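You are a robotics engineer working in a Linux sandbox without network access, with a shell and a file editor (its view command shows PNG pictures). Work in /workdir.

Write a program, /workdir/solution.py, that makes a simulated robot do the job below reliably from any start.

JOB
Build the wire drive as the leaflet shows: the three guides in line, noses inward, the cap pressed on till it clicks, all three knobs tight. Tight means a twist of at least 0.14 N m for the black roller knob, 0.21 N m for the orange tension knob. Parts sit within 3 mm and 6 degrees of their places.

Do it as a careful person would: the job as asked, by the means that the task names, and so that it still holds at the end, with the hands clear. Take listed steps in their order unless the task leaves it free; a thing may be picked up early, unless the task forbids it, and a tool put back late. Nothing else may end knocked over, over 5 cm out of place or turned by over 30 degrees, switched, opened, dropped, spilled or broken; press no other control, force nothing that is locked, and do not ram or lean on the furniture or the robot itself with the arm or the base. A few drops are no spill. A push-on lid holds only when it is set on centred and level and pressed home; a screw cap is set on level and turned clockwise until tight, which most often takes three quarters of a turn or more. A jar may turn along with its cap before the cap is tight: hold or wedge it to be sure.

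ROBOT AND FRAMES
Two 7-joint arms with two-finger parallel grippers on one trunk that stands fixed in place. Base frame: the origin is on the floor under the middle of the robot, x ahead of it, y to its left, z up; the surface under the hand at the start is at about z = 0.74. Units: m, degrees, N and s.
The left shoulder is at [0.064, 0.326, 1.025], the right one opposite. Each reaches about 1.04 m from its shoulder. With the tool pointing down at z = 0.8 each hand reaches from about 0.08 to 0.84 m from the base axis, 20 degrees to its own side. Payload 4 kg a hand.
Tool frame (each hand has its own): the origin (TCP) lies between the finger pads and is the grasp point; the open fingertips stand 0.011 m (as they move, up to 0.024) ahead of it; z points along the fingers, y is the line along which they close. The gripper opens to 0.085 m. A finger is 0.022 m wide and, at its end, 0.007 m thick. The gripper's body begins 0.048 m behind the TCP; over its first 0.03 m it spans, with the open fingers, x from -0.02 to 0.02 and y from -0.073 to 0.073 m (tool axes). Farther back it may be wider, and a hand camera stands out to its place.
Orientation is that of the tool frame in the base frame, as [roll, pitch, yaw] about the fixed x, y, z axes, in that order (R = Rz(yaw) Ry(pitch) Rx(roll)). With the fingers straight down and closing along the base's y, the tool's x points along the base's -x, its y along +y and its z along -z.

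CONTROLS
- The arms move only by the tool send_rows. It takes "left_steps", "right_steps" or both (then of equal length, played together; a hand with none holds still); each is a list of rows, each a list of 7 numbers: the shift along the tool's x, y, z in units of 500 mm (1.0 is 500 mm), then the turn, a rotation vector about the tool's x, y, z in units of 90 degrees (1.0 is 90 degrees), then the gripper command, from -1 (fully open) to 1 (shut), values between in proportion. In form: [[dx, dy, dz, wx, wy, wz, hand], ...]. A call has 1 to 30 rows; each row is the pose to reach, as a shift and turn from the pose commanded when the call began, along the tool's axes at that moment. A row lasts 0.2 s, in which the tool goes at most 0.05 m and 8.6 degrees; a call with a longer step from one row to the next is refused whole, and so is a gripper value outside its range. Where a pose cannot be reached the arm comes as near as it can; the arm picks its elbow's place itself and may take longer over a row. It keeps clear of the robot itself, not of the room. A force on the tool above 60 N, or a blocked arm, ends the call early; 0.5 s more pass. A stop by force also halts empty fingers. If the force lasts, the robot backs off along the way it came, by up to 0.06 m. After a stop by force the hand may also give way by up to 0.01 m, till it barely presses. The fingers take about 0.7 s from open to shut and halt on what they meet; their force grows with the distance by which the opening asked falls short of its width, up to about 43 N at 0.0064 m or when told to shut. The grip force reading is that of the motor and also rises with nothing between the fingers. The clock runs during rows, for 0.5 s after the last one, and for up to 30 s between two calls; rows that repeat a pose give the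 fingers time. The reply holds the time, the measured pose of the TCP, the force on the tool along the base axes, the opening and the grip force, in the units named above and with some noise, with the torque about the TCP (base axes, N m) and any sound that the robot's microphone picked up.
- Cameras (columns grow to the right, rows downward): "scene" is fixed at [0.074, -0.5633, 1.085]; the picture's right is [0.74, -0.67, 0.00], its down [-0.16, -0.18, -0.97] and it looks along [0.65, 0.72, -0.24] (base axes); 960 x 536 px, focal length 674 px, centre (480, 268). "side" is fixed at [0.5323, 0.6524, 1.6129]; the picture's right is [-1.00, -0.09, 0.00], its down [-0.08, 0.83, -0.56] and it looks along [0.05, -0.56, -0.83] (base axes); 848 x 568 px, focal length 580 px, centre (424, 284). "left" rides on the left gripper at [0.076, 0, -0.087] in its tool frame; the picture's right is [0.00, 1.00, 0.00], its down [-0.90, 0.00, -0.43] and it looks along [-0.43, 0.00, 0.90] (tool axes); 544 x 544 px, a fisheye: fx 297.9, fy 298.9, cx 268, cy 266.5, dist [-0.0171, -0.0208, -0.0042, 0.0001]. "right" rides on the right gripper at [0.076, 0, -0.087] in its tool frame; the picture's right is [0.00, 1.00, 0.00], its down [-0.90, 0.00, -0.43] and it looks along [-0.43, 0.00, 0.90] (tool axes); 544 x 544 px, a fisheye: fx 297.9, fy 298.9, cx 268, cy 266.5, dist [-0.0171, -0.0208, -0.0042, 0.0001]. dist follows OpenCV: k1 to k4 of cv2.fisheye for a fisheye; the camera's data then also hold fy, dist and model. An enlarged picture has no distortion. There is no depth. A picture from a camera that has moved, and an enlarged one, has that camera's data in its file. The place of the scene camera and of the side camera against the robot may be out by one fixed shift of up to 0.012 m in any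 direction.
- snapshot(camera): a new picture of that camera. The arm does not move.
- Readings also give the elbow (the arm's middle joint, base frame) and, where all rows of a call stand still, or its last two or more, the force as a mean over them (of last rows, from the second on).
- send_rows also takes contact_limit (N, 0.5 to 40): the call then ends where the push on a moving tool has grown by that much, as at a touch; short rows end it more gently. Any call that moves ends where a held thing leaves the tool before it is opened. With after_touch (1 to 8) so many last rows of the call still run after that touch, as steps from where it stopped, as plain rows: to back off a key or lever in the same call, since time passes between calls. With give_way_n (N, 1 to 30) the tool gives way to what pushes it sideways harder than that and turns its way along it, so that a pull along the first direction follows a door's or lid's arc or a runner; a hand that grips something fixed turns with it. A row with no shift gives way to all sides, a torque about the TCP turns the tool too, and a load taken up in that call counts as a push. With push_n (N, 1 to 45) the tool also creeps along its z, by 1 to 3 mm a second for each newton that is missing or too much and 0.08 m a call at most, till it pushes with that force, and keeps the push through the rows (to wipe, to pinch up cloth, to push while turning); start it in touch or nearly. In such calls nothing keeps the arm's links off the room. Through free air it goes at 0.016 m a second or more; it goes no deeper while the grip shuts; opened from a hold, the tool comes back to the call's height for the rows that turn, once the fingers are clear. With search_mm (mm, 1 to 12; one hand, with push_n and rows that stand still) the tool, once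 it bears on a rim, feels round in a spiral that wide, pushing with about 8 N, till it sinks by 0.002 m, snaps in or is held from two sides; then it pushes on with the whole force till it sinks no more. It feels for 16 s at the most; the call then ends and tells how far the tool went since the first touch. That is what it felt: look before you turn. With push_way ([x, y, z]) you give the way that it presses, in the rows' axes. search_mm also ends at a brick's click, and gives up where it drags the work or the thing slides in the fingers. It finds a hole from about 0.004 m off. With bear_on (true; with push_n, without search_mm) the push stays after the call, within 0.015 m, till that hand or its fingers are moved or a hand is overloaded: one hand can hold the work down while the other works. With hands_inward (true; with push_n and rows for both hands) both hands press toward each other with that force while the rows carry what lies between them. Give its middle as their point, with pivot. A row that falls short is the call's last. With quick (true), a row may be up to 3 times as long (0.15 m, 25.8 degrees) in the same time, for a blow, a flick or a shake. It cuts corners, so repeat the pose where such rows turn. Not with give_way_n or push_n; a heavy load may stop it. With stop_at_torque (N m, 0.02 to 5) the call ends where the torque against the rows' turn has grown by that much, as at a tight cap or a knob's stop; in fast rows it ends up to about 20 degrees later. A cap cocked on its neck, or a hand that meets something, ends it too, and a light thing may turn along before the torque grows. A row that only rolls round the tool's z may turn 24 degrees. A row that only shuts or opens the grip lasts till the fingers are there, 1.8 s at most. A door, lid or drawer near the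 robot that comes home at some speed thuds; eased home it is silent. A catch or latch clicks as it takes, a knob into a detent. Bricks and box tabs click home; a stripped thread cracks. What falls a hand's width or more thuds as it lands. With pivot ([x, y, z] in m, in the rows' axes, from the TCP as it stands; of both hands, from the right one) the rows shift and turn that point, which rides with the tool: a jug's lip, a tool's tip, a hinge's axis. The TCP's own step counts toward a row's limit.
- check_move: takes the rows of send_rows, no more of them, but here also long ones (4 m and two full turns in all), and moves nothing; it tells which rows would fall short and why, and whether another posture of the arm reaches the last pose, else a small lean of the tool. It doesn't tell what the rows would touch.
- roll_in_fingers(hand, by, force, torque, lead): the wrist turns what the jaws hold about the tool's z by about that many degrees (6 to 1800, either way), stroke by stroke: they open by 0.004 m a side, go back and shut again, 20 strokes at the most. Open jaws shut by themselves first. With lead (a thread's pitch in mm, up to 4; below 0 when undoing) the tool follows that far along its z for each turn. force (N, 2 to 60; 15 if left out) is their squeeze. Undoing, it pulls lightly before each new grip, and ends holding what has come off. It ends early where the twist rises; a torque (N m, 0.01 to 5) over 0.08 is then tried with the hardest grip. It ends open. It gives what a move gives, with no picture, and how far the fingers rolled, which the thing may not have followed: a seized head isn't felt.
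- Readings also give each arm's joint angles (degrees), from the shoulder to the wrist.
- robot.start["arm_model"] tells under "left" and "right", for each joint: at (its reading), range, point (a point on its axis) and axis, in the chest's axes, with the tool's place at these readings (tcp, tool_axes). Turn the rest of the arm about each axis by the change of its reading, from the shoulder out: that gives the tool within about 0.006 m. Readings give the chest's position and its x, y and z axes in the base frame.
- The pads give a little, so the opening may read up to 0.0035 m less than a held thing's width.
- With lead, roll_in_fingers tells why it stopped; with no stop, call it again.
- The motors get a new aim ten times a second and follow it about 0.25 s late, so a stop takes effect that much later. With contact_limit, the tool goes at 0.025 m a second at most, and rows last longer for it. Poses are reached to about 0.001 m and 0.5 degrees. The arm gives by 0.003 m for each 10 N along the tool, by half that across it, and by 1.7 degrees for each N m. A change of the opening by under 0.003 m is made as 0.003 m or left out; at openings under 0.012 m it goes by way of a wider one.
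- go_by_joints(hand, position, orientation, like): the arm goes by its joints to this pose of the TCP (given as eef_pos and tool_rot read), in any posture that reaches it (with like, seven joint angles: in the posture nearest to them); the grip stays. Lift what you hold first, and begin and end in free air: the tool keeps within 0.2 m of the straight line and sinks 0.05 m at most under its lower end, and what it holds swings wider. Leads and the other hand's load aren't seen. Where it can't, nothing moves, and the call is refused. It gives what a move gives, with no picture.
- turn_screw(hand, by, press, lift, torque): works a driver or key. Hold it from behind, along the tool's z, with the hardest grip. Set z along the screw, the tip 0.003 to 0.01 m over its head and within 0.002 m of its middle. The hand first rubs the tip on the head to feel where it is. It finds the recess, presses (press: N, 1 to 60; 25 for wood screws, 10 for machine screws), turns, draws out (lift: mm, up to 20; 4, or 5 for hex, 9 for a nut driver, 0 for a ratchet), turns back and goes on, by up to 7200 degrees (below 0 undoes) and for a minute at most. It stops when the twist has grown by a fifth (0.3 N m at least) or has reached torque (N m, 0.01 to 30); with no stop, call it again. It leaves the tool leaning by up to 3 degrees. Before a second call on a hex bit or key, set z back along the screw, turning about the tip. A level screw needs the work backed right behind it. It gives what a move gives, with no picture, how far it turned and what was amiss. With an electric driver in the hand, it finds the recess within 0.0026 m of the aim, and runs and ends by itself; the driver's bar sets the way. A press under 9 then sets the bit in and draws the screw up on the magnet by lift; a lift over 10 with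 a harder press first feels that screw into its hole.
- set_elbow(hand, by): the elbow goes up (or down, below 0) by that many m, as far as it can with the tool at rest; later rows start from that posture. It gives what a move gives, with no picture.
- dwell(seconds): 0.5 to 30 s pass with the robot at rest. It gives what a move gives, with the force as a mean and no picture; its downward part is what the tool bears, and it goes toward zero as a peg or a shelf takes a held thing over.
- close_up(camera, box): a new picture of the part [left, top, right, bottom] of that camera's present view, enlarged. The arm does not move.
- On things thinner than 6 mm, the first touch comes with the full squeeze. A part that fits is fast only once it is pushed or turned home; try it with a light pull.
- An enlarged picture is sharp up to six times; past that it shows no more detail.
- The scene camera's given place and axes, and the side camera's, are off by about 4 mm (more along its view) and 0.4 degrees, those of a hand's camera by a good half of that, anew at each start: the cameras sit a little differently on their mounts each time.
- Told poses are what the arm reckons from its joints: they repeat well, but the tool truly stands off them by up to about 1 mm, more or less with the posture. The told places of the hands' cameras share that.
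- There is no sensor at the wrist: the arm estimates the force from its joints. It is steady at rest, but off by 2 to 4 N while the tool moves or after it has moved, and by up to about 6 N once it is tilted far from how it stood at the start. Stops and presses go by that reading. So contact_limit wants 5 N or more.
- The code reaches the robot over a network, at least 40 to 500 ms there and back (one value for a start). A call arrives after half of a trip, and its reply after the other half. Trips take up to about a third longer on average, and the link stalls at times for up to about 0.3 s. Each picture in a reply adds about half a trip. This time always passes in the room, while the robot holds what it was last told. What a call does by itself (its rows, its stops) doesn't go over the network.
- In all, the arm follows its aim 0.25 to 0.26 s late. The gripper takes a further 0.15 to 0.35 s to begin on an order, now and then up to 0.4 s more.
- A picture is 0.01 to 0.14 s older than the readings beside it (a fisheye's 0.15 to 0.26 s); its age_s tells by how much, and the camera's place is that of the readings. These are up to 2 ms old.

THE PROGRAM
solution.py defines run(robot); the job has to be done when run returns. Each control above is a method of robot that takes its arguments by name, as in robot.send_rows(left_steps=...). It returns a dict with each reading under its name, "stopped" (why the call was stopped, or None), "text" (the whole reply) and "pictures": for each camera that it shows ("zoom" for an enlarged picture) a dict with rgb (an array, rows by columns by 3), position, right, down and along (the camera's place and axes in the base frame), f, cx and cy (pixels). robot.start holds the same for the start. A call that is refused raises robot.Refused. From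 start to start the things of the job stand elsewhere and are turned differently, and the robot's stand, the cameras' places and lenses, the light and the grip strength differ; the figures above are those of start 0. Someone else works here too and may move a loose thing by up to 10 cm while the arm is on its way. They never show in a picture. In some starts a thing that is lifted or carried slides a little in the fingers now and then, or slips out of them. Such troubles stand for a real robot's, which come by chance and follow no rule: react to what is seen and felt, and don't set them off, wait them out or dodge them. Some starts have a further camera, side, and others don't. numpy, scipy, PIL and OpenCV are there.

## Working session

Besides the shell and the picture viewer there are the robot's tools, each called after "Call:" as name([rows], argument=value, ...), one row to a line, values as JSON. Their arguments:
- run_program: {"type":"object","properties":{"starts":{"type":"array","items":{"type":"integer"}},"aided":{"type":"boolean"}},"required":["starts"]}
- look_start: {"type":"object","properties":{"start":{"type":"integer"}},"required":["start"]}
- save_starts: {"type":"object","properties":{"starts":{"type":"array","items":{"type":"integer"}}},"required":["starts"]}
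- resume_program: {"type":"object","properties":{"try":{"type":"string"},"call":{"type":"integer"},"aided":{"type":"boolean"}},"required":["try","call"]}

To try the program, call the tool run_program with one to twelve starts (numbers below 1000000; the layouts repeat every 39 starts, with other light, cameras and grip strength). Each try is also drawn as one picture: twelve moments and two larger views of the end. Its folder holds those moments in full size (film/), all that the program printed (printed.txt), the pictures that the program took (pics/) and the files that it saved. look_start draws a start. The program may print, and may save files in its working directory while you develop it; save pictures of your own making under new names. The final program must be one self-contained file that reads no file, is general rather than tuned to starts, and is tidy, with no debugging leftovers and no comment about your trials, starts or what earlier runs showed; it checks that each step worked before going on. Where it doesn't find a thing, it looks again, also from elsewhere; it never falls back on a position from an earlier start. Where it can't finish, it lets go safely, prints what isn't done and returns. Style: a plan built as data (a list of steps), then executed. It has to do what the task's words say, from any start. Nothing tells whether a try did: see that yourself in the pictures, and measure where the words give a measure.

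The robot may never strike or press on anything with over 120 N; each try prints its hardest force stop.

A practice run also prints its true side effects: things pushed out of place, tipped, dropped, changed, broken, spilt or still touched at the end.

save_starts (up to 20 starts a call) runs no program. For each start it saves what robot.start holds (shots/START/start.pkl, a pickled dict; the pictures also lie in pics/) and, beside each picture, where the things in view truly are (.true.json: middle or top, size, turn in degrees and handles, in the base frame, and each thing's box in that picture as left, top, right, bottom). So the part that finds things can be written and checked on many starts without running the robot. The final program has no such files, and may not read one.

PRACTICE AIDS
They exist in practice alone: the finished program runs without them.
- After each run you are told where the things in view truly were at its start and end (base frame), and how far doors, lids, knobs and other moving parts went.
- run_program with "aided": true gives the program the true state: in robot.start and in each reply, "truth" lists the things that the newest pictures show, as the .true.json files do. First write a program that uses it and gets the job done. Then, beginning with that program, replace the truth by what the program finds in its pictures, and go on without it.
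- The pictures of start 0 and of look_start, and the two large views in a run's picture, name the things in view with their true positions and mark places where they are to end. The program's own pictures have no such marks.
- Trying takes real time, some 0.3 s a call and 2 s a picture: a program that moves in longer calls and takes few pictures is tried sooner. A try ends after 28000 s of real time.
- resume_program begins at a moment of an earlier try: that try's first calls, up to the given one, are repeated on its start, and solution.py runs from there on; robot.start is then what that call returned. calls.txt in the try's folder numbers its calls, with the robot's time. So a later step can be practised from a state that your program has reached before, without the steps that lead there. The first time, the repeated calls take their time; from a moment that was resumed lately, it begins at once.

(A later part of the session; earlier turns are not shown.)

```bash
cd /workdir && wc -l src/*.py && cat build.sh && cat dev/dbg.py && ls runs | tail -30
```

```text
   90 src/a_head.py
  140 src/b_shape.py
  177 src/c_parts.py
  195 src/d_view.py
  100 src/d_wstray.py
  226 src/e_arm.py
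   95 src/f_bench.py
   60 src/g_plan.py
  647 src/h_job.py
 1730 total
#!/bin/bash
cd /workdir; cat src/*.py "$@" > solution.py; python3 -m py_compile solution.py


# ---- development hooks
import pickle, time, json, os, builtins
np.set_printoptions(precision=2, suppress=True, linewidth=200)
_N = [0]; _CALLS = [0]; _T = [0]; _TRUTH = [None]; _LINES = []; _JOB = [None]; _VIEWS = []
def log(*a):
    _LINES.append(f'[{_CALLS[0]} {_T[0]:.0f}s] ' + ' '.join(str(round(x, 2) if isinstance(x, float) else x) for x in a))
def print(*a):
    log('PRINT', *a); builtins.print(f'[{_CALLS[0]}]', *a, flush=True)
def _draw(v, items, tag):
    im = np.ascontiguousarray((255 * (v.picture['rgb'] / 255.) ** 0.7).astype(np.uint8))
    for shape, T, others in items:
        for u in v.edges(shape, T, others)[1]:
            cv2.circle(im, tuple(np.round(u * 16).astype(int)), 12, (255, 0, 255), -1, cv2.LINE_AA, 4)
    name = f"v{_CALLS[0]:04d}_{tag}"
    cv2.imwrite(name + '.jpg', im[..., ::-1], [cv2.IMWRITE_JPEG_QUALITY, 80])
    return name
import sys
def _who(n=2):
    return sys._getframe(n).f_code.co_name
_locate = locate
_ID = []
def locate(view, kind, guess, others, spread, swing):
    r = _locate(view, kind, guess, others, spread, swing)
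    who = _who()
    if who == 'identify':
        _ID.append((view, kind, r, others))
    else:
        log(' ', who, kind.name, float(r[1]), r[2], gap(guess, r[0]), 'depth', float(_X[0][6]), _draw(view, [(kind.shape, r[0], others)], who))
    return r
_locate_base = locate_base
def locate_base(view, guess, others, spread, swing):
    r = _locate_base(view, guess, others, spread, swing)
    log('  base', _who(), float(r[1]), gap(guess, r[0]), _draw(view, [(BASE, r[0], others)], 'base') if r[1] < 0.55 or not swing else '')
    return r
_adjust = adjust
_X = [None]
def adjust(*a):
    _X[0] = _adjust(*a); return _X[0]
_refine = refine
def refine(view, shape, T, sigma, others, *a, **k):
    r = _refine(view, shape, T, sigma, others, *a, **k)
    if _who(3) == 'check_hold':
        job = _JOB[0]
        log('  hold-fit', gap(inv(job.load.held), inv(view.tool) @ r.pose), 'depth', float(_X[0][6]), float(r.score), job.load.arm.opening, _draw(view, [(shape, r.pose, others)], 'hold'), _true_in_hand(view))
    return r
def _true_in_hand(view):
    job = _JOB[0]
    for t in _TRUTH[0] or []:
        if t['name'] == job.load.kind.name and norm(np.array(t['centre']) * 1000 - view.tool[:3, 3]) < 45:
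            return 'true', apply(inv(view.tool), np.array(t['centre']) * 1000), t['tilt']
    return ''
def _wrap(cls, name, after=None, before=None):
    f = getattr(cls, name)
    def g(self, *a, **k):
        if before: before(self, *a, **k)
        r = f(self, *a, **k)
        if after: after(self, r, *a, **k)
        return r
    g.__name__ = name
    setattr(cls, name, g)
def _ident(self, r, arm, blob):
    best = sorted(_ID, key=lambda x: -x[2][2] * (x[2][1] - 0.3))
    new = len(self.parts) > _N[0]
    log('  identify', blob.point[:2], blob.area, blob.colour, 'NEW ' + self.parts[-1].kind.name if new else 'none', [(x[1].name[-12:], round(float(x[2][1]), 2), x[2][2]) for x in best[:2]],
        _draw(best[0][0], [(best[0][1].shape, best[0][2][0], best[0][3])], 'id') if best and not new else '')
    _ID.clear()
_wrap(Job, 'identify', _ident, lambda self, *a: _N.__setitem__(0, len(self.parts)))
_wrap(Job, 'scan', lambda self, r, *a: log('SCAN', a, len(self.parts), self.complete()))
_wrap(Job, 'calibrate', lambda self, r, arm: log('CAL', arm.side, gap(arm.told_mount, arm.mount)))
_wrap(Job, 'take', lambda self, r, p, rt: log('  gripped', rt.arm.opening, rt.arm.read('finger_force'), gap(rt.hold.tool, self.load.held), _true_in_hand(rt.arm)) if False else log('  gripped', rt.arm.opening, rt.arm.read('finger_force'), gap(rt.hold.tool, self.load.held), _true_in_hand(type('V', (), dict(tool=rt.arm.tool)))),
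      lambda self, p, rt: log('TAKE', p.kind.name, p.pose[:2, 3], float(rt.cost), rt.arm.side, rt.hold.tilt, rt.hold.grip, 'rolls', float(rt.arm.wrist_roll(rt.take)), float(rt.arm.wrist_roll(rt.put))))
_wrap(Job, 'set_down', before=lambda self, t: log('SET DOWN', t[:3, 3]))
_wrap(Job, 'reach_for', lambda self, r, *a: log('REACH', a[0].kind.name, r[0].arm.side, r[0].hold.tilt, float(r[0].cost)))
_wrap(Job, 'stroke', lambda self, r, *a: log('  stroke', float(a[3]), float(a[4]), (r or '')[:20]))
_wrap(Job, 'sight_knob', lambda self, r, arm, place: log('  knob', gap(self.base @ place.seat, r)))
_wrap(Job, 'holds_fast', lambda self, r, *a: log('  holds_fast', r))
_wrap(Job, 'leeway', lambda self, r, *a: log('  leeway', r))
_wrap(Job, 'recover', before=lambda self: log('RECOVER', self.active.tool[:3, 3], self.active.opening))
def _moved(self, r, goal, pace=20.0, **k):
    if k: log('  move', k, gap(goal, self.tool), self.read('contact_force'), (r or '')[:60])
_wrap(Arm, 'move', _moved)
def _called(self, r, control, **k):
    h = self.reply.get('heard')
    if h or control != 'send_rows' or 'push_n' in k or (r and 'contact_limit' not in k):
        log('  call', control, 'heard', h, r, {a: b for a, b in self.reply.items() if a in ('fingers rolled', 'strokes')}, self.tool[:3, 3], self.read('joint angles'), self.reply['text'][-200:] if 'search_mm' in k else self.read('contact_force'))
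_wrap(Arm, 'call', _called)
_wrap(Job, '__init__', lambda self, *a: _JOB.__setitem__(0, self))
_LOST = ['', 0]
class _Spy:
    def __init__(s, r): s.r = r; s.start = r.start; s.Refused = r.Refused
    def __getattr__(s, n):
        f = getattr(s.r, n)
        def g(**k):
            out = f(**k); _CALLS[0] += 1; _T[0] = out.get('time_s', _T[0])
            if 'truth' in out: _TRUTH[0] = out.pop('truth')
            if 'left the tool' in str(out.get('stopped')) and _JOB[0].load:
                _LOST[:] = [_JOB[0].load.kind.name, 2]; log('LOST', _LOST[0], _JOB[0].load.arm.tool[:3, 3], len(k.get('left_steps') or k.get('right_steps') or []), 'base', _JOB[0].base[:2, 3])
            if n == 'snapshot' and _LOST[1] > 0:
                _LOST[1] -= 1
                log('FELL', [(t['name'], np.array(t['centre']) * 1000, t['tilt']) for t in _TRUTH[0] or [] if t['name'] == _LOST[0]])
            return out
        return g
_run = run
def run(robot):
    t = time.time()
    try:
        _run(_Spy(robot))
    finally:
        builtins.print('real', round(time.time() - t), 'cpu', round(time.process_time()))
        open('log.txt', 'w').write('\n'.join(_LINES) + '\n')
014_start18
014_start19
014_start2
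014_start4
014_start6
014_start8
014_start9
015_start0
015_start1
015_start11
015_start12
015_start13
015_start14
015_start15
015_start16
015_start18
015_start19
015_start2
015_start6
016_start0
017_start0
017_start1
017_start12
017_start15
017_start16
017_start19
017_start2
017_start6
018_start0
018_start13
```

```bash
cd /workdir && cat src/a_head.py src/b_shape.py src/c_parts.py
```

```text
"""Builds the wire drive of the leaflet with two arms and their hand cameras.

Lengths are in mm and angles in degrees. A pose is a 4 x 4 matrix in the robot's base frame, unless its
name says otherwise. Things are found by fitting the edges of their models to enlarged pictures.
"""
from collections import namedtuple
from copy import copy, deepcopy
from dataclasses import dataclass, replace
from functools import cached_property, lru_cache
from itertools import product

import cv2
import numpy as np
from scipy.optimize import least_squares
from scipy.spatial.transform import Rotation

# ---------------------------------------------------------------- poses


def shift(x=0.0, y=0.0, z=0.0):
    T = np.eye(4)
    T[:3, 3] = x, y, z
    return T


def turn(x=0.0, y=0.0, z=0.0):
    T = np.eye(4)
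    T[:3, :3] = Rotation.from_rotvec([x, y, z], degrees=True).as_matrix()
    return T


def inv(T):
    return np.linalg.inv(T)


def apply(T, points):
    return np.asarray(points, float) @ T[:3, :3].T + T[:3, 3]


def nudged(T, d):
    """T shifted by d[:3] and turned about its own origin by d[3:], both along the base axes."""
    N = turn(*d[3:]) @ T
    N[:3, 3] = T[:3, 3] + d[:3]
    return N


def rotvec(T):
    return Rotation.from_matrix(T[:3, :3]).as_rotvec(degrees=True)


def gap(A, B):
    """The nudge that takes A to B."""
    return np.r_[B[:3, 3] - A[:3, 3], rotvec(B @ inv(A))]


def norm(v):
    return np.linalg.norm(v, axis=-1)


def unit(v):
    return v / (norm(v)[..., None] + 1e-12)


def wrap(angle, period=360.0):
    return (angle + period / 2) % period - period / 2


def heading(T):
    return np.degrees(np.arctan2(T[1, 0], T[0, 0]))


def lean(T):
    return np.degrees(np.arccos(np.clip(T[2, 2], -1, 1)))


def level(T, z):
    """The pose stood upright at that height."""
    return shift(T[0, 3], T[1, 3], z) @ turn(z=heading(T))


def about(point, angle):
    """The turn about the upright line through the point."""
    return shift(*point) @ turn(z=angle) @ shift(*-np.array(point))


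def around(T, radius, low, high):
    """The corners of a box in the frame T."""
    return apply(T, list(product((-radius, radius), (-radius, radius), (low, high))))


# ---------------------------------------------------------------- models


class Shape:
    """A thing's edges (point and tangent) and its solids (upright cylinders and boxes), in its own frame."""

    def __init__(self, spacing=1.2):
        self.spacing = spacing
        self.curves, self.cones, self.cylinders, self.boxes, self.stars = [], [], [], [], []

    def _line(self, a, b):
        a, b = np.array(a, float), np.array(b, float)
        n = max(1, int(norm(b - a) / self.spacing))
        along = (np.arange(n)[:, None] + 1.0) / (n + 1)
        return np.c_[a + (b - a) * along, np.tile(unit(b - a), (n, 1))]

    def _circle(self, r, z, x=0.0, y=0.0, lobes=0, depth=0.0):
        n = max(16, int(2 * np.pi * r / self.spacing))
        n = lobes * max(4, n // lobes) if lobes else n
        a = np.arange(n) * 2 * np.pi / n
        r, dr = r - depth * (1 - np.cos(lobes * a)) / 2, -depth * lobes * np.sin(lobes * a) / 2
        c, s = np.cos(a), np.sin(a)
        return np.c_[x + r * c, y + r * s, np.full(n, z), unit(np.c_[dr * c - r * s, dr * s + r * c, np.zeros(n)])]

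    def ring(self, r, z, x=0.0, y=0.0):
        self.curves.append(self._circle(r, z, x, y))
        return self

    def bore(self, r, z1, x=0.0, y=0.0):
        return self.ring(r, 0, x, y).ring(r, z1, x, y)

    def outline(self, corners, z):
        for a, b in zip(corners, corners[1:] + corners[:1]):
            self.curves.append(self._line((*a, z), (*b, z)))
        return self

    def rectangle(self, x0, x1, y0, y1, z):
        return self.outline([(x0, y0), (x1, y0), (x1, y1), (x0, y1)], z)

    def lathe(self, profile, x=0.0, y=0.0):
        """A turned part; the profile lists (radius, height) from the bottom up."""
        for r, z in profile:
            self.ring(r, z, x, y)
        for (r0, z0), (r1, z1) in zip(profile, profile[1:]):
            if z1 > z0:
                self.cylinders.append((x, y, min(r0, r1), z0, z1))
            if z1 > z0 + 2:
                self.cones.append(((x, y, z0), (x, y, z1), r0, r1))
        return self

    def star(self, r, z0, z1, lobes, depth):
        """A gear or a lobed grip."""
        self.curves.append(self._circle(r, z1, lobes=lobes, depth=depth))
        self.cylinders.append((0, 0, r - depth / 2, z0, z1))
        self.stars.append((self.curves[-1], r - depth / 2, z0, z1))
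        return self

    def smoothed(self):
        """A copy with the teeth or lobes evened out."""
        plain = deepcopy(self)
        while plain.stars:
            curve, r, z0, z1 = plain.stars.pop()
            plain.curves = [other for other in plain.curves if other is not curve]
            plain.lathe([(r, z0), (r, z1)])
        return plain

    def block(self, x0, x1, y0, y1, z0, z1):
        self.rectangle(x0, x1, y0, y1, z0).rectangle(x0, x1, y0, y1, z1)
        self.curves += [self._line((x, y, z0), (x, y, z1)) for x, y in product((x0, x1), (y0, y1))]
        return self.solid(x0, x1, y0, y1, z0, z1)

    def solid(self, *bounds):
        self.boxes.append(bounds)
        return self

    def rod(self, profile, z):
        """A round bar along x at height z; the profile lists (radius, x)."""
        for (r0, x0), (r1, x1) in zip(profile, profile[1:]):
            self.cones.append(((x0, 0, z), (x1, 0, z), r0, r1))
            r = 0.7 * min(r0, r1)
            self.solid(min(x0, x1), max(x0, x1), -r, r, z - r, z + r)
        end = self._circle(profile[-1][0], 0)
        self.curves.append(end[:, [2, 0, 1, 5, 3, 4]] + [profile[-1][1], 0, z, 0, 0, 0])
        return self

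    @property
    def points(self):
        return np.vstack(self.curves)[:, :3]

    @property
    def middle(self):
        return self.points.mean(0)

    def edges(self, eye):
        found, cones = list(self.curves), list(self.cones)
        for curve, r, z0, z1 in self.stars if unit(eye)[2] < 0.5 else []:
            found.append(curve + (0, 0, z0 - z1, 0, 0, 0))
            cones.append(((0, 0, z0), (0, 0, z1), r, r))
        for a, b, ra, rb in cones:
            a, b = np.array(a, float), np.array(b, float)
            axis = unit(b - a)
            to_eye = eye - a - axis * ((eye - a) @ axis)
            s = min(ra / (norm(to_eye) + 1e-9), 1.0)
            for side in (-1, 1):
                out = side * np.sqrt(1 - s * s) * np.cross(axis, unit(to_eye)) + s * unit(to_eye)
                found.append(self._line(a + ra * out, b + rb * out))
        return np.vstack(found)

    def hides(self, points, eye, skin=0.15):
        """Which points lie behind this thing's solids, seen from the eye."""
        d = eye - points
        d[abs(d) < 1e-9] = 1e-9
        hidden = np.zeros(len(points), bool)
        for x, y, r, z0, z1 in self.cylinders:
            q = points[:, :2] - (x, y)
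            a, b = (d[:, :2] ** 2).sum(1), (q * d[:, :2]).sum(1)
            root = np.sqrt(np.maximum(b * b - a * ((q ** 2).sum(1) - (r - skin) ** 2), 0))
            t0, t1 = np.sort([(z0 + skin - points[:, 2]) / d[:, 2], (z1 - skin - points[:, 2]) / d[:, 2]], axis=0)
            hidden |= np.maximum(np.maximum((-b - root) / a, t0), 0) < np.minimum(np.minimum((root - b) / a, t1), 1)
        for box in self.boxes:
            t0, t1 = np.sort([(np.add(box[0::2], skin) - points) / d, (np.add(box[1::2], -skin) - points) / d], axis=0)
            hidden |= np.maximum(t0.max(1), 0) < np.minimum(t1.min(1), 1)
        return hidden

    def distance(self, points):
        """How far each point is from the solids (below 0 inside)."""
        best = np.full(len(points), np.inf)
        outs = [np.c_[norm(points[:, :2] - (x, y)) - r, np.maximum(z0 - points[:, 2], points[:, 2] - z1)]
                for x, y, r, z0, z1 in self.cylinders]
        outs += [np.maximum(box[0::2] - points, points - box[1::2]) for box in self.boxes]
        for out in outs:
            best = np.minimum(best, norm(np.maximum(out, 0)) + np.minimum(out.max(1), 0))
        return best


def distances(points, bodies):
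    """How far each point is from the nearest of the bodies; a body is a shape and its pose."""
    return np.min([np.full(len(points), np.inf)] + [shape.distance(apply(inv(T), points)) for shape, T in bodies], 0)


# ---------------------------------------------------------------- the kit

TABLE = 740.0
PLATE = 78.0  # the top of the base's plate over the table


def base_shape():
    """The origin is on the plate's top in the middle of the wire's line; x runs with the wire."""
    base = Shape(1.6).rectangle(-94.1, 94.1, -64.1, 68.8, -1.3).rectangle(-70.1, -20.05, -62.2, -50.1, 0)
    base.solid(-95, 95, -65, 70, -PLATE, -3).solid(-92, 92, -62, 67, -3, 0)
    base.lathe([(3, 0), (3, 12.4), (2, 13.9)]).lathe([(5, 0), (5, 18), (3.8, 19.9)], 0, -36)
    base.lathe([(8, 0), (8, 22.5), (3.9, 22.5), (3.9, 36.8), (3, 38.5)], 0, 52)
    for side in (-1, 1):
        base.ring(5.55, 0.15, side * 80, -52.2).ring(5.55, 0.15, side * 80, 56.9)
        base.lathe([(5, 0), (5, 20.6), (3.8, 22.5), (3, 22.5), (3, 28), (2, 29.5)], side * 30, -20)
        base.lathe([(4, 0), (4, 29.7), (2.8, 31.5)], side * 30, 20)
        x = side * 72
        base.rectangle(x - 10.3, x + 10.3, -12.2, 12.2, 8.4).rectangle(x - 7.4, x + 7.4, -9.45, 9.45, 8.4)
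        base.solid(x - 10.3, x + 10.3, -12.2, 12.2, 0, 8.4)
    return base


def end_guide_shape():
    return Shape().block(-6.75, 6.75, -8.8, 8.8, 0.3, 31.9).rod([(4, 7), (4, 17), (1.8, 26)], 16)


def bridge_shape():
    corners = [(-42, -11), (42, -11), (42, 11), (12, 11), (12, 44), (-12, 44), (-12, 11), (-42, 11)]
    bridge = Shape().outline(corners, 0).outline(corners, 8).solid(-42, 42, -11, 11, 0, 8).solid(-12, 12, 0, 44, 0, 8)
    return bridge.bore(4.6, 8, -30, 0).bore(4.6, 8, 30, 0).bore(4.6, 8, 0, 32).block(-16.6, 16.6, -5.2, 5.2, 8, 19.7)


@dataclass(frozen=True)
class Grip:
    """Where the pads may bear on a part."""
    heading: float  # of the line of closing, in the part's frame
    width: float
    low: float  # the strip on which they bear reaches from this height
    high: float  # to this one
    x: float = 0.0
    y: float = 0.0
    axial: bool = False  # the line of closing is the part's axis instead, and the strip runs outward

    @property
    def frame(self):
        """The frame with y along the line of closing and z along the strip."""
        return shift(z=self.width / 2) @ turn(x=90) if self.axial else shift(self.x, self.y) @ turn(z=self.heading + 90)


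def pinch(thickness, inner, outer):
    return Grip(0, thickness, inner, outer, axial=True)


@dataclass(eq=False)
class Kind:
    name: str
    colour: tuple  # the log of red and of blue over green
    radius: float
    height: float
    folds: int  # it looks the same after a turn of 360 / folds degrees (0: after any turn)
    shape: Shape
    grips: list  # the best first
    spare_grips: list  # further ones, for a part that has fallen
    reversible: bool = False  # it is the same upside down

    @cached_property
    def plain(self):
        return self.shape.smoothed()

    @property
    def centre(self):
        return np.r_[self.shape.middle[:2], self.height / 2]

    @property
    def outline(self):
        """About the most that it covers of a picture, as an area."""
        return 4 * self.radius * max(self.radius, self.height)

    @property
    def flip(self):
        return shift(z=self.height) @ turn(x=180)

    def righted(self, pose):
        """Of the poses in which it looks the same, the more upright."""
        return pose @ self.flip if self.reversible and lean(pose) > 90 else pose

    @property
    def likenesses(self):
        folds = self.folds or 36
        return [turn(z=360 * k / folds) for k in range(folds)]


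BASE = base_shape()
PINION = Kind(
    "brass pinion", (0.3, -0.9), 14, 10, 28,
    Shape().bore(5.3, 10).star(14.3, 0, 10, 28, 1.8),
    [Grip(0, 27, 2.5, 10)], [Grip(0, 27, 0, 7.5), pinch(10, 6, 14)], reversible=True)
CENTRE_GUIDE = Kind(
    "white centre guide", (0.1, -0.2), 8, 30, 2,
    Shape().ring(3.5, 0).lathe([(7, 0), (7, 29.3)]).rod([(2, 7), (2, 10.4)], 16.3).rod([(2, -7), (2, -10.4)], 16.3),
    [Grip(90, 14, 13, 29), Grip(60, 14, 13, 29), Grip(120, 14, 13, 29), Grip(0, 14, 20.5, 29), Grip(90, 14, 23.5, 29)],
    [Grip(a, 14, *band) for a in range(0, 180, 15) for band in ((0, 12), (20.5, 29))] + [pinch(29.5, -6, 6)])
CAP = Kind(
    "yellow shaft cap", (0.2, -0.9), 9, 16, 0,
    Shape().ring(5.2, 0).ring(8.9, 11.1).lathe([(8.9, 0.7), (8.9, 14.5)]),
    [Grip(0, 18, 4, 14)], [Grip(0, 18, 0, 10)])
DRIVE_GEAR = Kind(
    "black drive gear", (0.05, -0.05), 20, 22, 40,
    Shape().bore(5.3, 22).lathe([(11, 10), (11, 21), (10, 22)]).star(20.6, 0, 10, 40, 1.6),
    [Grip(0, 22, 12.5, 21)], [Grip(0, 40, 0, 10), pinch(10, 12, 20)])
FEED_ROLLER = Kind(
    "grooved feed roller", (0.1, -0.15), 19, 12, 0,
    Shape().ring(11.3, 11.4).bore(12, 12).lathe([(19, 0.5), (19, 11.4), (18.4, 12)]),
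    [Grip(0, 38, 2.5, 11)], [Grip(0, 38, 1, 9.5), pinch(12, 12, 19)], reversible=True)
ROLLER_KNOB = Kind(
    "black roller knob", (0.05, -0.05), 13.5, 23, 8,
    Shape().bore(3.3, 23).ring(7.7, 0).lathe([(13.5, 0), (13.5, 2.2)]).star(13.1, 8, 23, 8, 2.3),
    [Grip(22.5, 25.5, 12, 23)], [Grip(0, 26.5, 8, 18), Grip(22.5, 26.5, 8, 18), Grip(0, 27, 0, 11)])
PRESSURE_ROLLER = Kind(
    "geared pressure roller", (0.1, -0.15), 20, 22, 40,
    Shape().bore(4.3, 21.4).ring(5, 22).lathe([(19, 10), (19, 21.4), (18.4, 22)]).star(20.7, 0, 10, 40, 1.5),
    [Grip(0, 38, 12.5, 21)], [Grip(0, 40, 0, 10), pinch(22, 8, 19)])
INLET_GUIDE = Kind(
    "blue inlet guide", (-0.4, 0.4), 13, 32, 1, end_guide_shape(),
    [Grip(90, 18, 14, 32), Grip(0, 14, 22.5, 32)], [Grip(90, 18, 0, 18), Grip(0, 14, 0, 9.5)], reversible=True)
OUTLET_GUIDE = replace(INLET_GUIDE, name="brass outlet guide", colour=(0.25, -0.85))
BRIDGE = Kind(
    "red pressure bridge", (0.8, -0.2), 44, 20, 1, bridge_shape(),
    [Grip(90, 10.5, 10.5, 19), Grip(0, 36, 10.5, 19)],
    [Grip(0, 24, 0, 8, 0, 28), Grip(0, 24, 0, 8, 0, 37), Grip(90, 22, 0, 8, -30, 0), Grip(90, 22, 0, 8, 30, 0)])
TENSION_KNOB = Kind(
    "orange tension knob", (0.8, -0.6), 14.5, 34, 10,
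    Shape().bore(4.3, 34).lathe([(8.5, 0), (8.5, 12)]).star(14.6, 12, 34, 10, 2.3),
    [Grip(18, 28.5, 18, 34)], [Grip(0, 28.5, 12, 26), Grip(18, 28.5, 12, 26), Grip(0, 17, 0, 9)])

NOZZLES = np.array([(side * x, y, z) for side in (-1, 1) for x in (8, 9, 10)
                    for y, z in ((0, 18.3), (1.3, 17.7), (-1.3, 17.7))])  # the centre guide's brass
PITCH = 1.0  # of the knobs' threads


@dataclass(eq=False)
class Place:
    kind: Kind
    seat: np.ndarray  # in the base's frame
    entry: float  # how far over the seat the part meets its post or socket
    rest: float = 0.0  # how far over the seat it stays till it is pressed or screwed home
    tight: float = 0.0  # the twist (N m) at which a knob is tight
    covers: "Place" = None  # a part that cannot be set right any more once this one is on


ON_MOTOR = Place(PINION, shift(0, -36, 0), 20)
IN_MIDDLE = Place(CENTRE_GUIDE, shift(0, 0, 0), 14)
OVER_PINION = Place(CAP, shift(0, -36, 10), 10, 1.5)
GEARS = [Place(DRIVE_GEAR, shift(x, -20, 0), 29.5) for x in (-30, 30)]
FEEDS = [Place(FEED_ROLLER, shift(x, -20, 10), 19.5) for x in (-30, 30)]
KNOBS = [Place(ROLLER_KNOB, shift(x, -20, 22.5), 7, 6, 0.14) for x in (-30, 30)]
PRESSERS = [Place(PRESSURE_ROLLER, shift(x, 20, 0), 31.5) for x in (-30, 30)]
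AT_INLET = Place(INLET_GUIDE, shift(-72, 0, 0), 8.5)
AT_OUTLET = Place(OUTLET_GUIDE, shift(72, 0, 0) @ turn(z=180), 8.5)
OVER_PRESSERS = Place(BRIDGE, shift(0, 20, 22.5), 16, covers=IN_MIDDLE)
OVER_BRIDGE = Place(TENSION_KNOB, shift(0, 52, 30.5), 8, 6, 0.21)

PLAN = [
    ("seat", ON_MOTOR), ("seat", IN_MIDDLE),
    ("seat", OVER_PINION), ("press", OVER_PINION),
    ("seat", GEARS[0]), ("seat", GEARS[1]),
    ("seat", FEEDS[0]), ("seat", FEEDS[1]),
    ("seat", KNOBS[0]), ("screw", KNOBS[0]), ("seat", KNOBS[1]), ("screw", KNOBS[1]),
    ("seat", PRESSERS[0]), ("seat", PRESSERS[1]),
    ("seat", AT_INLET), ("seat", AT_OUTLET),
    ("seat", OVER_PRESSERS),
    ("seat", OVER_BRIDGE), ("screw", OVER_BRIDGE),
]
PLACES = [place for action, place in PLAN if action == "seat"]
KINDS = list(dict.fromkeys(place.kind for place in PLACES))
```

```bash
cd /workdir && cat src/d_view.py src/d_wstray.py
```

```text
# ---------------------------------------------------------------- pictures


def to_pixels(picture, d):
    """Where points, given in the camera's frame, lie in a fisheye or an enlarged picture."""
    if picture.get("model") != "fisheye":
        return d[..., :2] / np.maximum(d[..., 2:], 1) * picture["f"] + (picture["cx"], picture["cy"])
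    angle = np.arctan2(norm(d[..., :2]), d[..., 2])
    bent = angle * (1 + sum(k * angle ** (2 * i + 2) for i, k in enumerate(picture["dist"])))
    return unit(d[..., :2]) * bent[..., None] * (picture["f"], picture["fy"]) + (picture["cx"], picture["cy"])


def doubled(normals):
    return np.c_[normals[:, 0] ** 2 - normals[:, 1] ** 2, 2 * normals[:, 0] * normals[:, 1]]


class View:
    """A hand camera's picture with the poses of the camera (x right, y down, z along the view) and the hand."""

    def __init__(self, picture, tool, mount, opening):
        self.picture, self.tool, self.camera = picture, tool, tool @ mount
        self.hand = hand_shape(opening), tool
        self.size = np.array(picture["rgb"].shape[1::-1])
        self.log = cv2.GaussianBlur(np.log(picture["rgb"].astype(np.float32) + 8), (0, 0), 1.0)
        self.fields = {}

    @property
    def eye(self):
        return self.camera[:3, 3]

    def project(self, points, camera=None):
        return to_pixels(self.picture, apply(inv(self.camera if camera is None else camera), points))

    def scale(self, point):
        """Pixels to the mm at that point."""
        return self.picture["f"] / max(apply(inv(self.camera), point)[2], 1)

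    def sample(self, image, pixels):
        """The image's values at a two-dimensional array of pixels."""
        return cv2.remap(image, np.asarray(pixels, np.float32), None, cv2.INTER_LINEAR)

    def field(self, blur):
        """Edge directions as (cos, sin) of twice their angle, with a length of up to 1 for a clear edge."""
        blur = max(1.0, round(blur * 2) / 2)
        if blur not in self.fields:
            soft = cv2.GaussianBlur(self.log, (0, 0), 0.5 * blur)
            gx, gy = (cv2.Sobel(soft, cv2.CV_32F, *d) / 8 for d in ((1, 0), (0, 1)))
            xx, yy, xy = (cv2.GaussianBlur((a * b).sum(2), (0, 0), 0.6 * blur)
                          for a, b in ((gx, gx), (gy, gy), (gx, gy)))
            floor = 4 * np.median(xx + yy) + (0.06 / (1.5 + blur)) ** 2
            self.fields[blur] = np.dstack([xx - yy, 2 * xy]) / (xx + yy + floor)[..., None]
        return self.fields[blur]

    def sees(self, points, bodies):
        """Which points lie in the picture, and behind neither the hand nor the bodies."""
        pixels = self.project(points)
        seen = ((pixels > 4) & (pixels < self.size - 5)).all(-1)
        for shape, T in [*bodies, self.hand]:
            seen[seen] = ~shape.hides(apply(inv(T), points[seen]), apply(inv(T), self.eye))
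        return seen

    def edges(self, shape, T, others, cut=True):
        """The model's edge points that this picture should show, their pixels, and their normals there."""
        eye = apply(inv(T), self.eye)
        edges = shape.edges(eye)
        edges = edges[~shape.hides(edges[:, :3], eye)]
        edges = edges[self.sees(apply(T, edges[:, :3]), others)] if cut else edges
        pixels = self.project(apply(T, edges[:, :3]))
        along = unit(self.project(apply(T, edges[:, :3] + 0.1 * edges[:, 3:])) - pixels)
        return edges[:, :3], pixels, along[:, ::-1] * (1, -1)

    def agreement(self, shape, T, others, blur=0.25):
        """How well the picture shows the model's edges, the inner ones too (up to 1), and how many there are."""
        _, pixels, normals = self.edges(shape, T, others)
        if len(pixels) < 24:
            return 0.0, 0
        values = (self.sample(self.field(blur * self.scale(T[:3, 3])), pixels[None])[0] * doubled(normals)).sum(1)
        inner = values[np.argsort(norm(pixels - pixels.mean(0)))[:len(values) // 6]]
        return min(values.mean(), inner.mean() + 0.3), len(values)

    def snap(self, pixels, normals, reach):
        """How far along its normal the picture's edge lies from each pixel, and a weight for it."""
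        steps = np.arange(-np.ceil(2 * reach) - 2, np.ceil(2 * reach) + 3) / 2
        line = pixels[:, None] + steps[:, None] * normals[:, None]
        aside = (normals[:, ::-1] * (1.3, -1.3))[:, None]
        profile = sum(self.sample(self.log, line + k * aside) for k in (-1, 0, 1)) / 3
        slope = norm(profile[:, 2:] - profile[:, :-2])
        before, here, after = slope[:, :-2], slope[:, 1:-1], slope[:, 2:]
        steps = steps[2:-2]
        merit = ((here > before) & (here >= after)) * np.sqrt(here) * np.exp(-0.5 * (steps / (0.6 * reach)) ** 2)
        best = np.arange(len(pixels)), merit.argmax(1)
        fine = (before - after)[best] / np.minimum((before + after - 2 * here)[best], -1e-9) / 4
        weight = np.clip((here[best] - 0.012) / 0.05, 0, 1) * (merit[best] > 0)
        return steps[best[1]] + np.clip(fine, -0.25, 0.25), weight


def match(view, shape, poses, others, spread, step, axes=((1, 0, 0), (0, 1, 0))):
    """Tries the poses, each shifted over a grid along two axes; gives the one that suits the edges best."""
    line = np.arange(-np.ceil(spread / step), np.ceil(spread / step) + 1) * step
    grid = np.array(list(product(line, line))) @ np.array(axes, float)
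    best = -1.0, poses[0]
    for T in poses:
        points, pixels, normals = view.edges(shape, T, others)
        if len(points) < 12:
            continue
        every = slice(None, None, 1 + len(points) // 400)
        pixels, normals, middle = pixels[every], normals[every], apply(T, points.mean(0))
        field = view.field(0.7 * step * view.scale(middle))
        moved = np.float32(pixels) + np.float32(view.project(middle + grid) - view.project(middle))[:, None]
        scores = view.sample(field, moved).reshape(len(grid), -1) @ np.float32(doubled(normals)).ravel() / len(pixels)
        if scores.max() > best[0]:
            best = scores.max(), shift(*grid[scores.argmax()]) @ T
    return best[1]


def adjust(sights, model, start, sigma, reaches):
    """Least squares on edges. A sight is (view, shape, others); model(x, i) gives the poses of camera and
    thing in sight i. The parameters x are held to their start by sigma."""
    x, sigma = np.array(start, float), np.array(sigma, float)
    for reach in reaches:
        rows, errors, weights = [], [], []
        for i, (view, shape, others) in enumerate(sights):
            view.camera, T = model(x, i)
            points, pixels, normals = view.edges(shape, T, others)
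            if len(points) == 0:
                continue
            scale = view.scale(apply(T, points.mean(0)))
            offsets, weight = view.snap(pixels, normals, max(1.5, reach * scale))
            trials = [model(x + 0.01 * e, i) for e in np.eye(len(x))]
            rows.append(np.array([((view.project(apply(U, points), C) - pixels) * normals).sum(1)
                                  for C, U in trials]).T / (0.01 * scale))
            errors.append(offsets / scale)
            weights.append(weight)
        if not rows:
            break
        J, e, w, dx = np.vstack(rows), np.concatenate(errors), np.concatenate(weights), np.zeros(len(x))
        for _ in range(6):
            W = w / (1 + ((e - J @ dx) / (0.4 * reach)) ** 2) / 0.5 ** 2
            dx = np.linalg.solve(J.T @ (J * W[:, None]) + np.diag(sigma ** -2), J.T @ (W * e) + (start - x) / sigma ** 2)
        x = x + dx
    return x


Fit = namedtuple("Fit", "pose score count")

FLAT = (3, 3, 0.01, 0.01, 0.01, 3)  # how free a thing is that rests on a level surface


def refine(view, shape, T, sigma, others, reaches=(1.2, 0.8, 0.5, 0.4), depth=3.0):
    """The pose near T that fits the picture best. Sigma tells how free each of its six parameters is, and
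    depth how far the camera's place may be out along the line of sight."""
    view, camera = copy(view), view.camera
    sight = unit(apply(T, shape.middle) - view.eye)

    def model(x, _):
        return shift(*-x[6] * sight) @ camera, nudged(T, x[:6])

    view.camera, T = model(adjust([(view, shape, others)], model, np.zeros(7), (*sigma, depth), reaches), 0)
    return Fit(T, *view.agreement(shape, T, others))


def locate(view, kind, guess, others, spread, swing):
    """Finds a resting part within the spread and the swing of a guess."""
    step = 0.6 if kind.folds > 20 else 1.2
    swing = min(swing, 180 / kind.folds) if kind.folds else 0
    n = int(np.radians(swing) * kind.radius / step)
    middle = apply(guess, kind.shape.middle)
    poses = [about(middle, k * swing / (n + 0.5)) @ guess for k in range(-n, n + 1)]
    fit = refine(view, kind.shape, match(view, kind.shape, poses, others, spread, step), FLAT, others)
    return with_nozzles(view, fit.pose, others) if kind is CENTRE_GUIDE else fit


def with_nozzles(view, T, others):
    """The centre guide's fit, turned so that its nozzles lie where the picture shows brass."""
    warmth = view.log[..., 0] - view.log[..., 2]
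    white = np.median(view.sample(warmth, view.project(around(T, 4, 29, 29))[None]))
    poses, evidence = [T @ turn(z=a) for a in range(-90, 90, 2)], []
    for U in poses:
        points = apply(U, NOZZLES)
        brass = np.clip(view.sample(warmth, view.project(points)[None])[0] - white, 0, 0.6) - 0.2
        evidence.append(brass[view.sees(points, [(CENTRE_GUIDE.shape, U), *others])].sum())
    evidence = sum(np.roll(evidence, k) for k in range(-2, 3)) / 5
    fit = refine(view, CENTRE_GUIDE.shape, poses[evidence.argmax()], FLAT, others)
    return fit if evidence.max() > 1.5 else Fit(T, 0.0, 0)


def locate_base(view, guess, others, spread, swing):
    if not swing:
        T = match(view, BASE, [guess], others, spread, 0.5)
        return refine(view, BASE, T, (2, 2, 0.01, 0.01, 0.01, 0.3), others, (1.8, 1.2, 0.7, 0.5), 1.0)
    poses = [shift(z=z) @ guess @ turn(z=a) for a in range(-swing, swing + 1) for z in (-4, 0, 4)]
    T = match(view, BASE, poses, others, spread, 1.0)
    return refine(view, BASE, T, (3, 3, 3, 0.4, 0.4, 3), others, (1.8, 1.2, 0.7, 0.5), 0.01)


# ---------------------------------------------------------------- finding a fallen part

Sighting = namedtuple("Sighting", "score pose")
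TILE = 27.0  # half the side of the cubes that are searched
OVER_PLATE = list(product((-72, -24, 24, 72), (-46, 2, 50), (30,)))


def ranked(sightings):
    return sorted(sightings, key=lambda sighting: -sighting.score)


def lattice(low, high, step):
    return np.array(list(product(*(np.arange(a, b + 0.1, step) for a, b in zip(low, high)))))


def attitudes(kind, tilt):
    """The ways in which a part can lie at that tilt, with its centre at the origin."""
    n = max(1, round(24 * np.sin(np.radians(tilt))))
    return [turn(z=360 * k / n) @ turn(y=tilt) @ turn(z=spin) @ shift(*-kind.centre)
            for k, spin in product(range(n), range(0, 360, 15) if kind.folds == 1 else (0,))]


def coloured(views, kind, points):
    """Which points have the part's colour in all views but one."""
    votes = 0
    for view in views:
        log = view.sample(cv2.GaussianBlur(view.log, (0, 0), 3), view.project(points)[None])[0]
        votes += norm(log[:, [0, 2]] - log[:, [1]] - kind.colour) < 0.45
    return votes >= len(views) - 1


def sweep(views, shape, turns, spots, step):
    """Tries each of the turns at all of the spots, in all views at once; gives the best sighting."""
    middle, maps, found = spots.mean(0), [], []
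    for view in views:
        pace = 0.6 * step * view.scale(middle)
        cells = np.round((view.project(spots) - view.project(middle)) / pace) @ (1, 1j)
        cells, index = np.unique(cells * pace, return_inverse=True)
        maps.append((view, view.field(1.2 * pace), np.float32([cells.real, cells.imag]).T[:, None], index))
    for T in turns:
        scores = np.zeros(len(spots))
        for view, field, cells, index in maps:
            _, pixels, normals = view.edges(shape, shift(*middle) @ T, [], cut=False)
            every = slice(None, None, 1 + len(pixels) // 100)
            values = view.sample(field, np.float32(pixels[every]) + cells).reshape(len(cells), -1)
            scores += (values @ np.float32(doubled(normals[every])).ravel())[index] / len(pixels[every])
        found.append(Sighting(scores.max() / len(views), shift(*spots[scores.argmax()]) @ T))
    return ranked(found)[0]


def narrowed(views, kind, T):
    """A finer sweep round a rough pose."""
    centre = apply(T, kind.centre)
    leans = product((-9, -3, 3, 9), (-9, -3, 3, 9), (-6, 0, 6) if kind.folds == 1 else (0,))
    turns = [shift(*-centre) @ T @ shift(*kind.centre) @ turn(*a) @ shift(*-kind.centre) for a in leans]
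    return sweep(views, kind.plain, turns, lattice(centre - 4, centre + 4, 1), 1)


def fitted_to(views, shape, T, others, reaches):
    pivot = shift(*shape.middle)

    def model(x, i):
        return views[i].camera, nudged(T @ pivot, x) @ inv(pivot)

    sights = [(view, shape, others) for view in views]
    return model(adjust(sights, model, np.zeros(6), (3, 3, 3, 8, 8, 8), reaches), 0)[1]


def rated(views, shape, T, others):
    scores, counts = np.array([view.agreement(shape, T, others, 0.4) for view in views]).T
    return Sighting(scores @ counts / (counts.sum() + 60), T)


def polished(views, kind, T, others):
    """The sighting near T that fits all views best; a pose inside other things is worth nothing."""
    T = fitted_to(views, kind.plain, T, others, (1.6, 1.2, 1))
    if kind.folds > 1:
        spins = np.arange(0, 360 / kind.folds, 30 / kind.radius)
        T = ranked(rated(views, kind.shape, T @ turn(z=a), others) for a in spins)[0].pose
    T = fitted_to(views, kind.shape, T, others, (1, 1, 0.7, 0.7, 0.5))
    core = apply(T, kind.centre + 0.8 * (kind.plain.points - kind.centre))
    possible = np.mean(distances(core, others) < 0) < 0.45 and core[:, 2].min() > TABLE - 3
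    return rated(views, kind.shape, T, others) if possible else Sighting(0.0, T)


def find_fallen(views, kind, middle, others, hints):
    """The best sighting of a part that lies in any attitude in the tile with that middle; hints are likely poses."""
    step = min(max(kind.radius, kind.height / 2) / 6, 4)
    spots = lattice(middle - TILE, middle + TILE, step)
    spots = spots[(distances(spots, [body for body in others if body[0] is not BASE]) > 1) & (spots[:, 2] > TABLE + 3)]
    if len(spots) == 0 or coloured(views, kind, spots).sum() * step ** 3 < 1500:
        return Sighting(0.0, shift(*middle))
    tilts = range(0, (90 if kind.reversible else 180) + 1, 15)
    rough = [sweep(views, kind.plain, attitudes(kind, tilt), spots, step).pose for tilt in tilts]
    found = ranked(polished(views, kind, T, others) for _, T in ranked(narrowed(views, kind, T) for T in rough)[:5])
    hints = [T for T in hints if abs(T[:2, 3] - middle[:2]).max() < TILE]
    hints.append(narrowed(views, kind, found[0].pose @ kind.flip).pose)
    return ranked(found + [polished(views, kind, T, others) for T in hints])[0]
```

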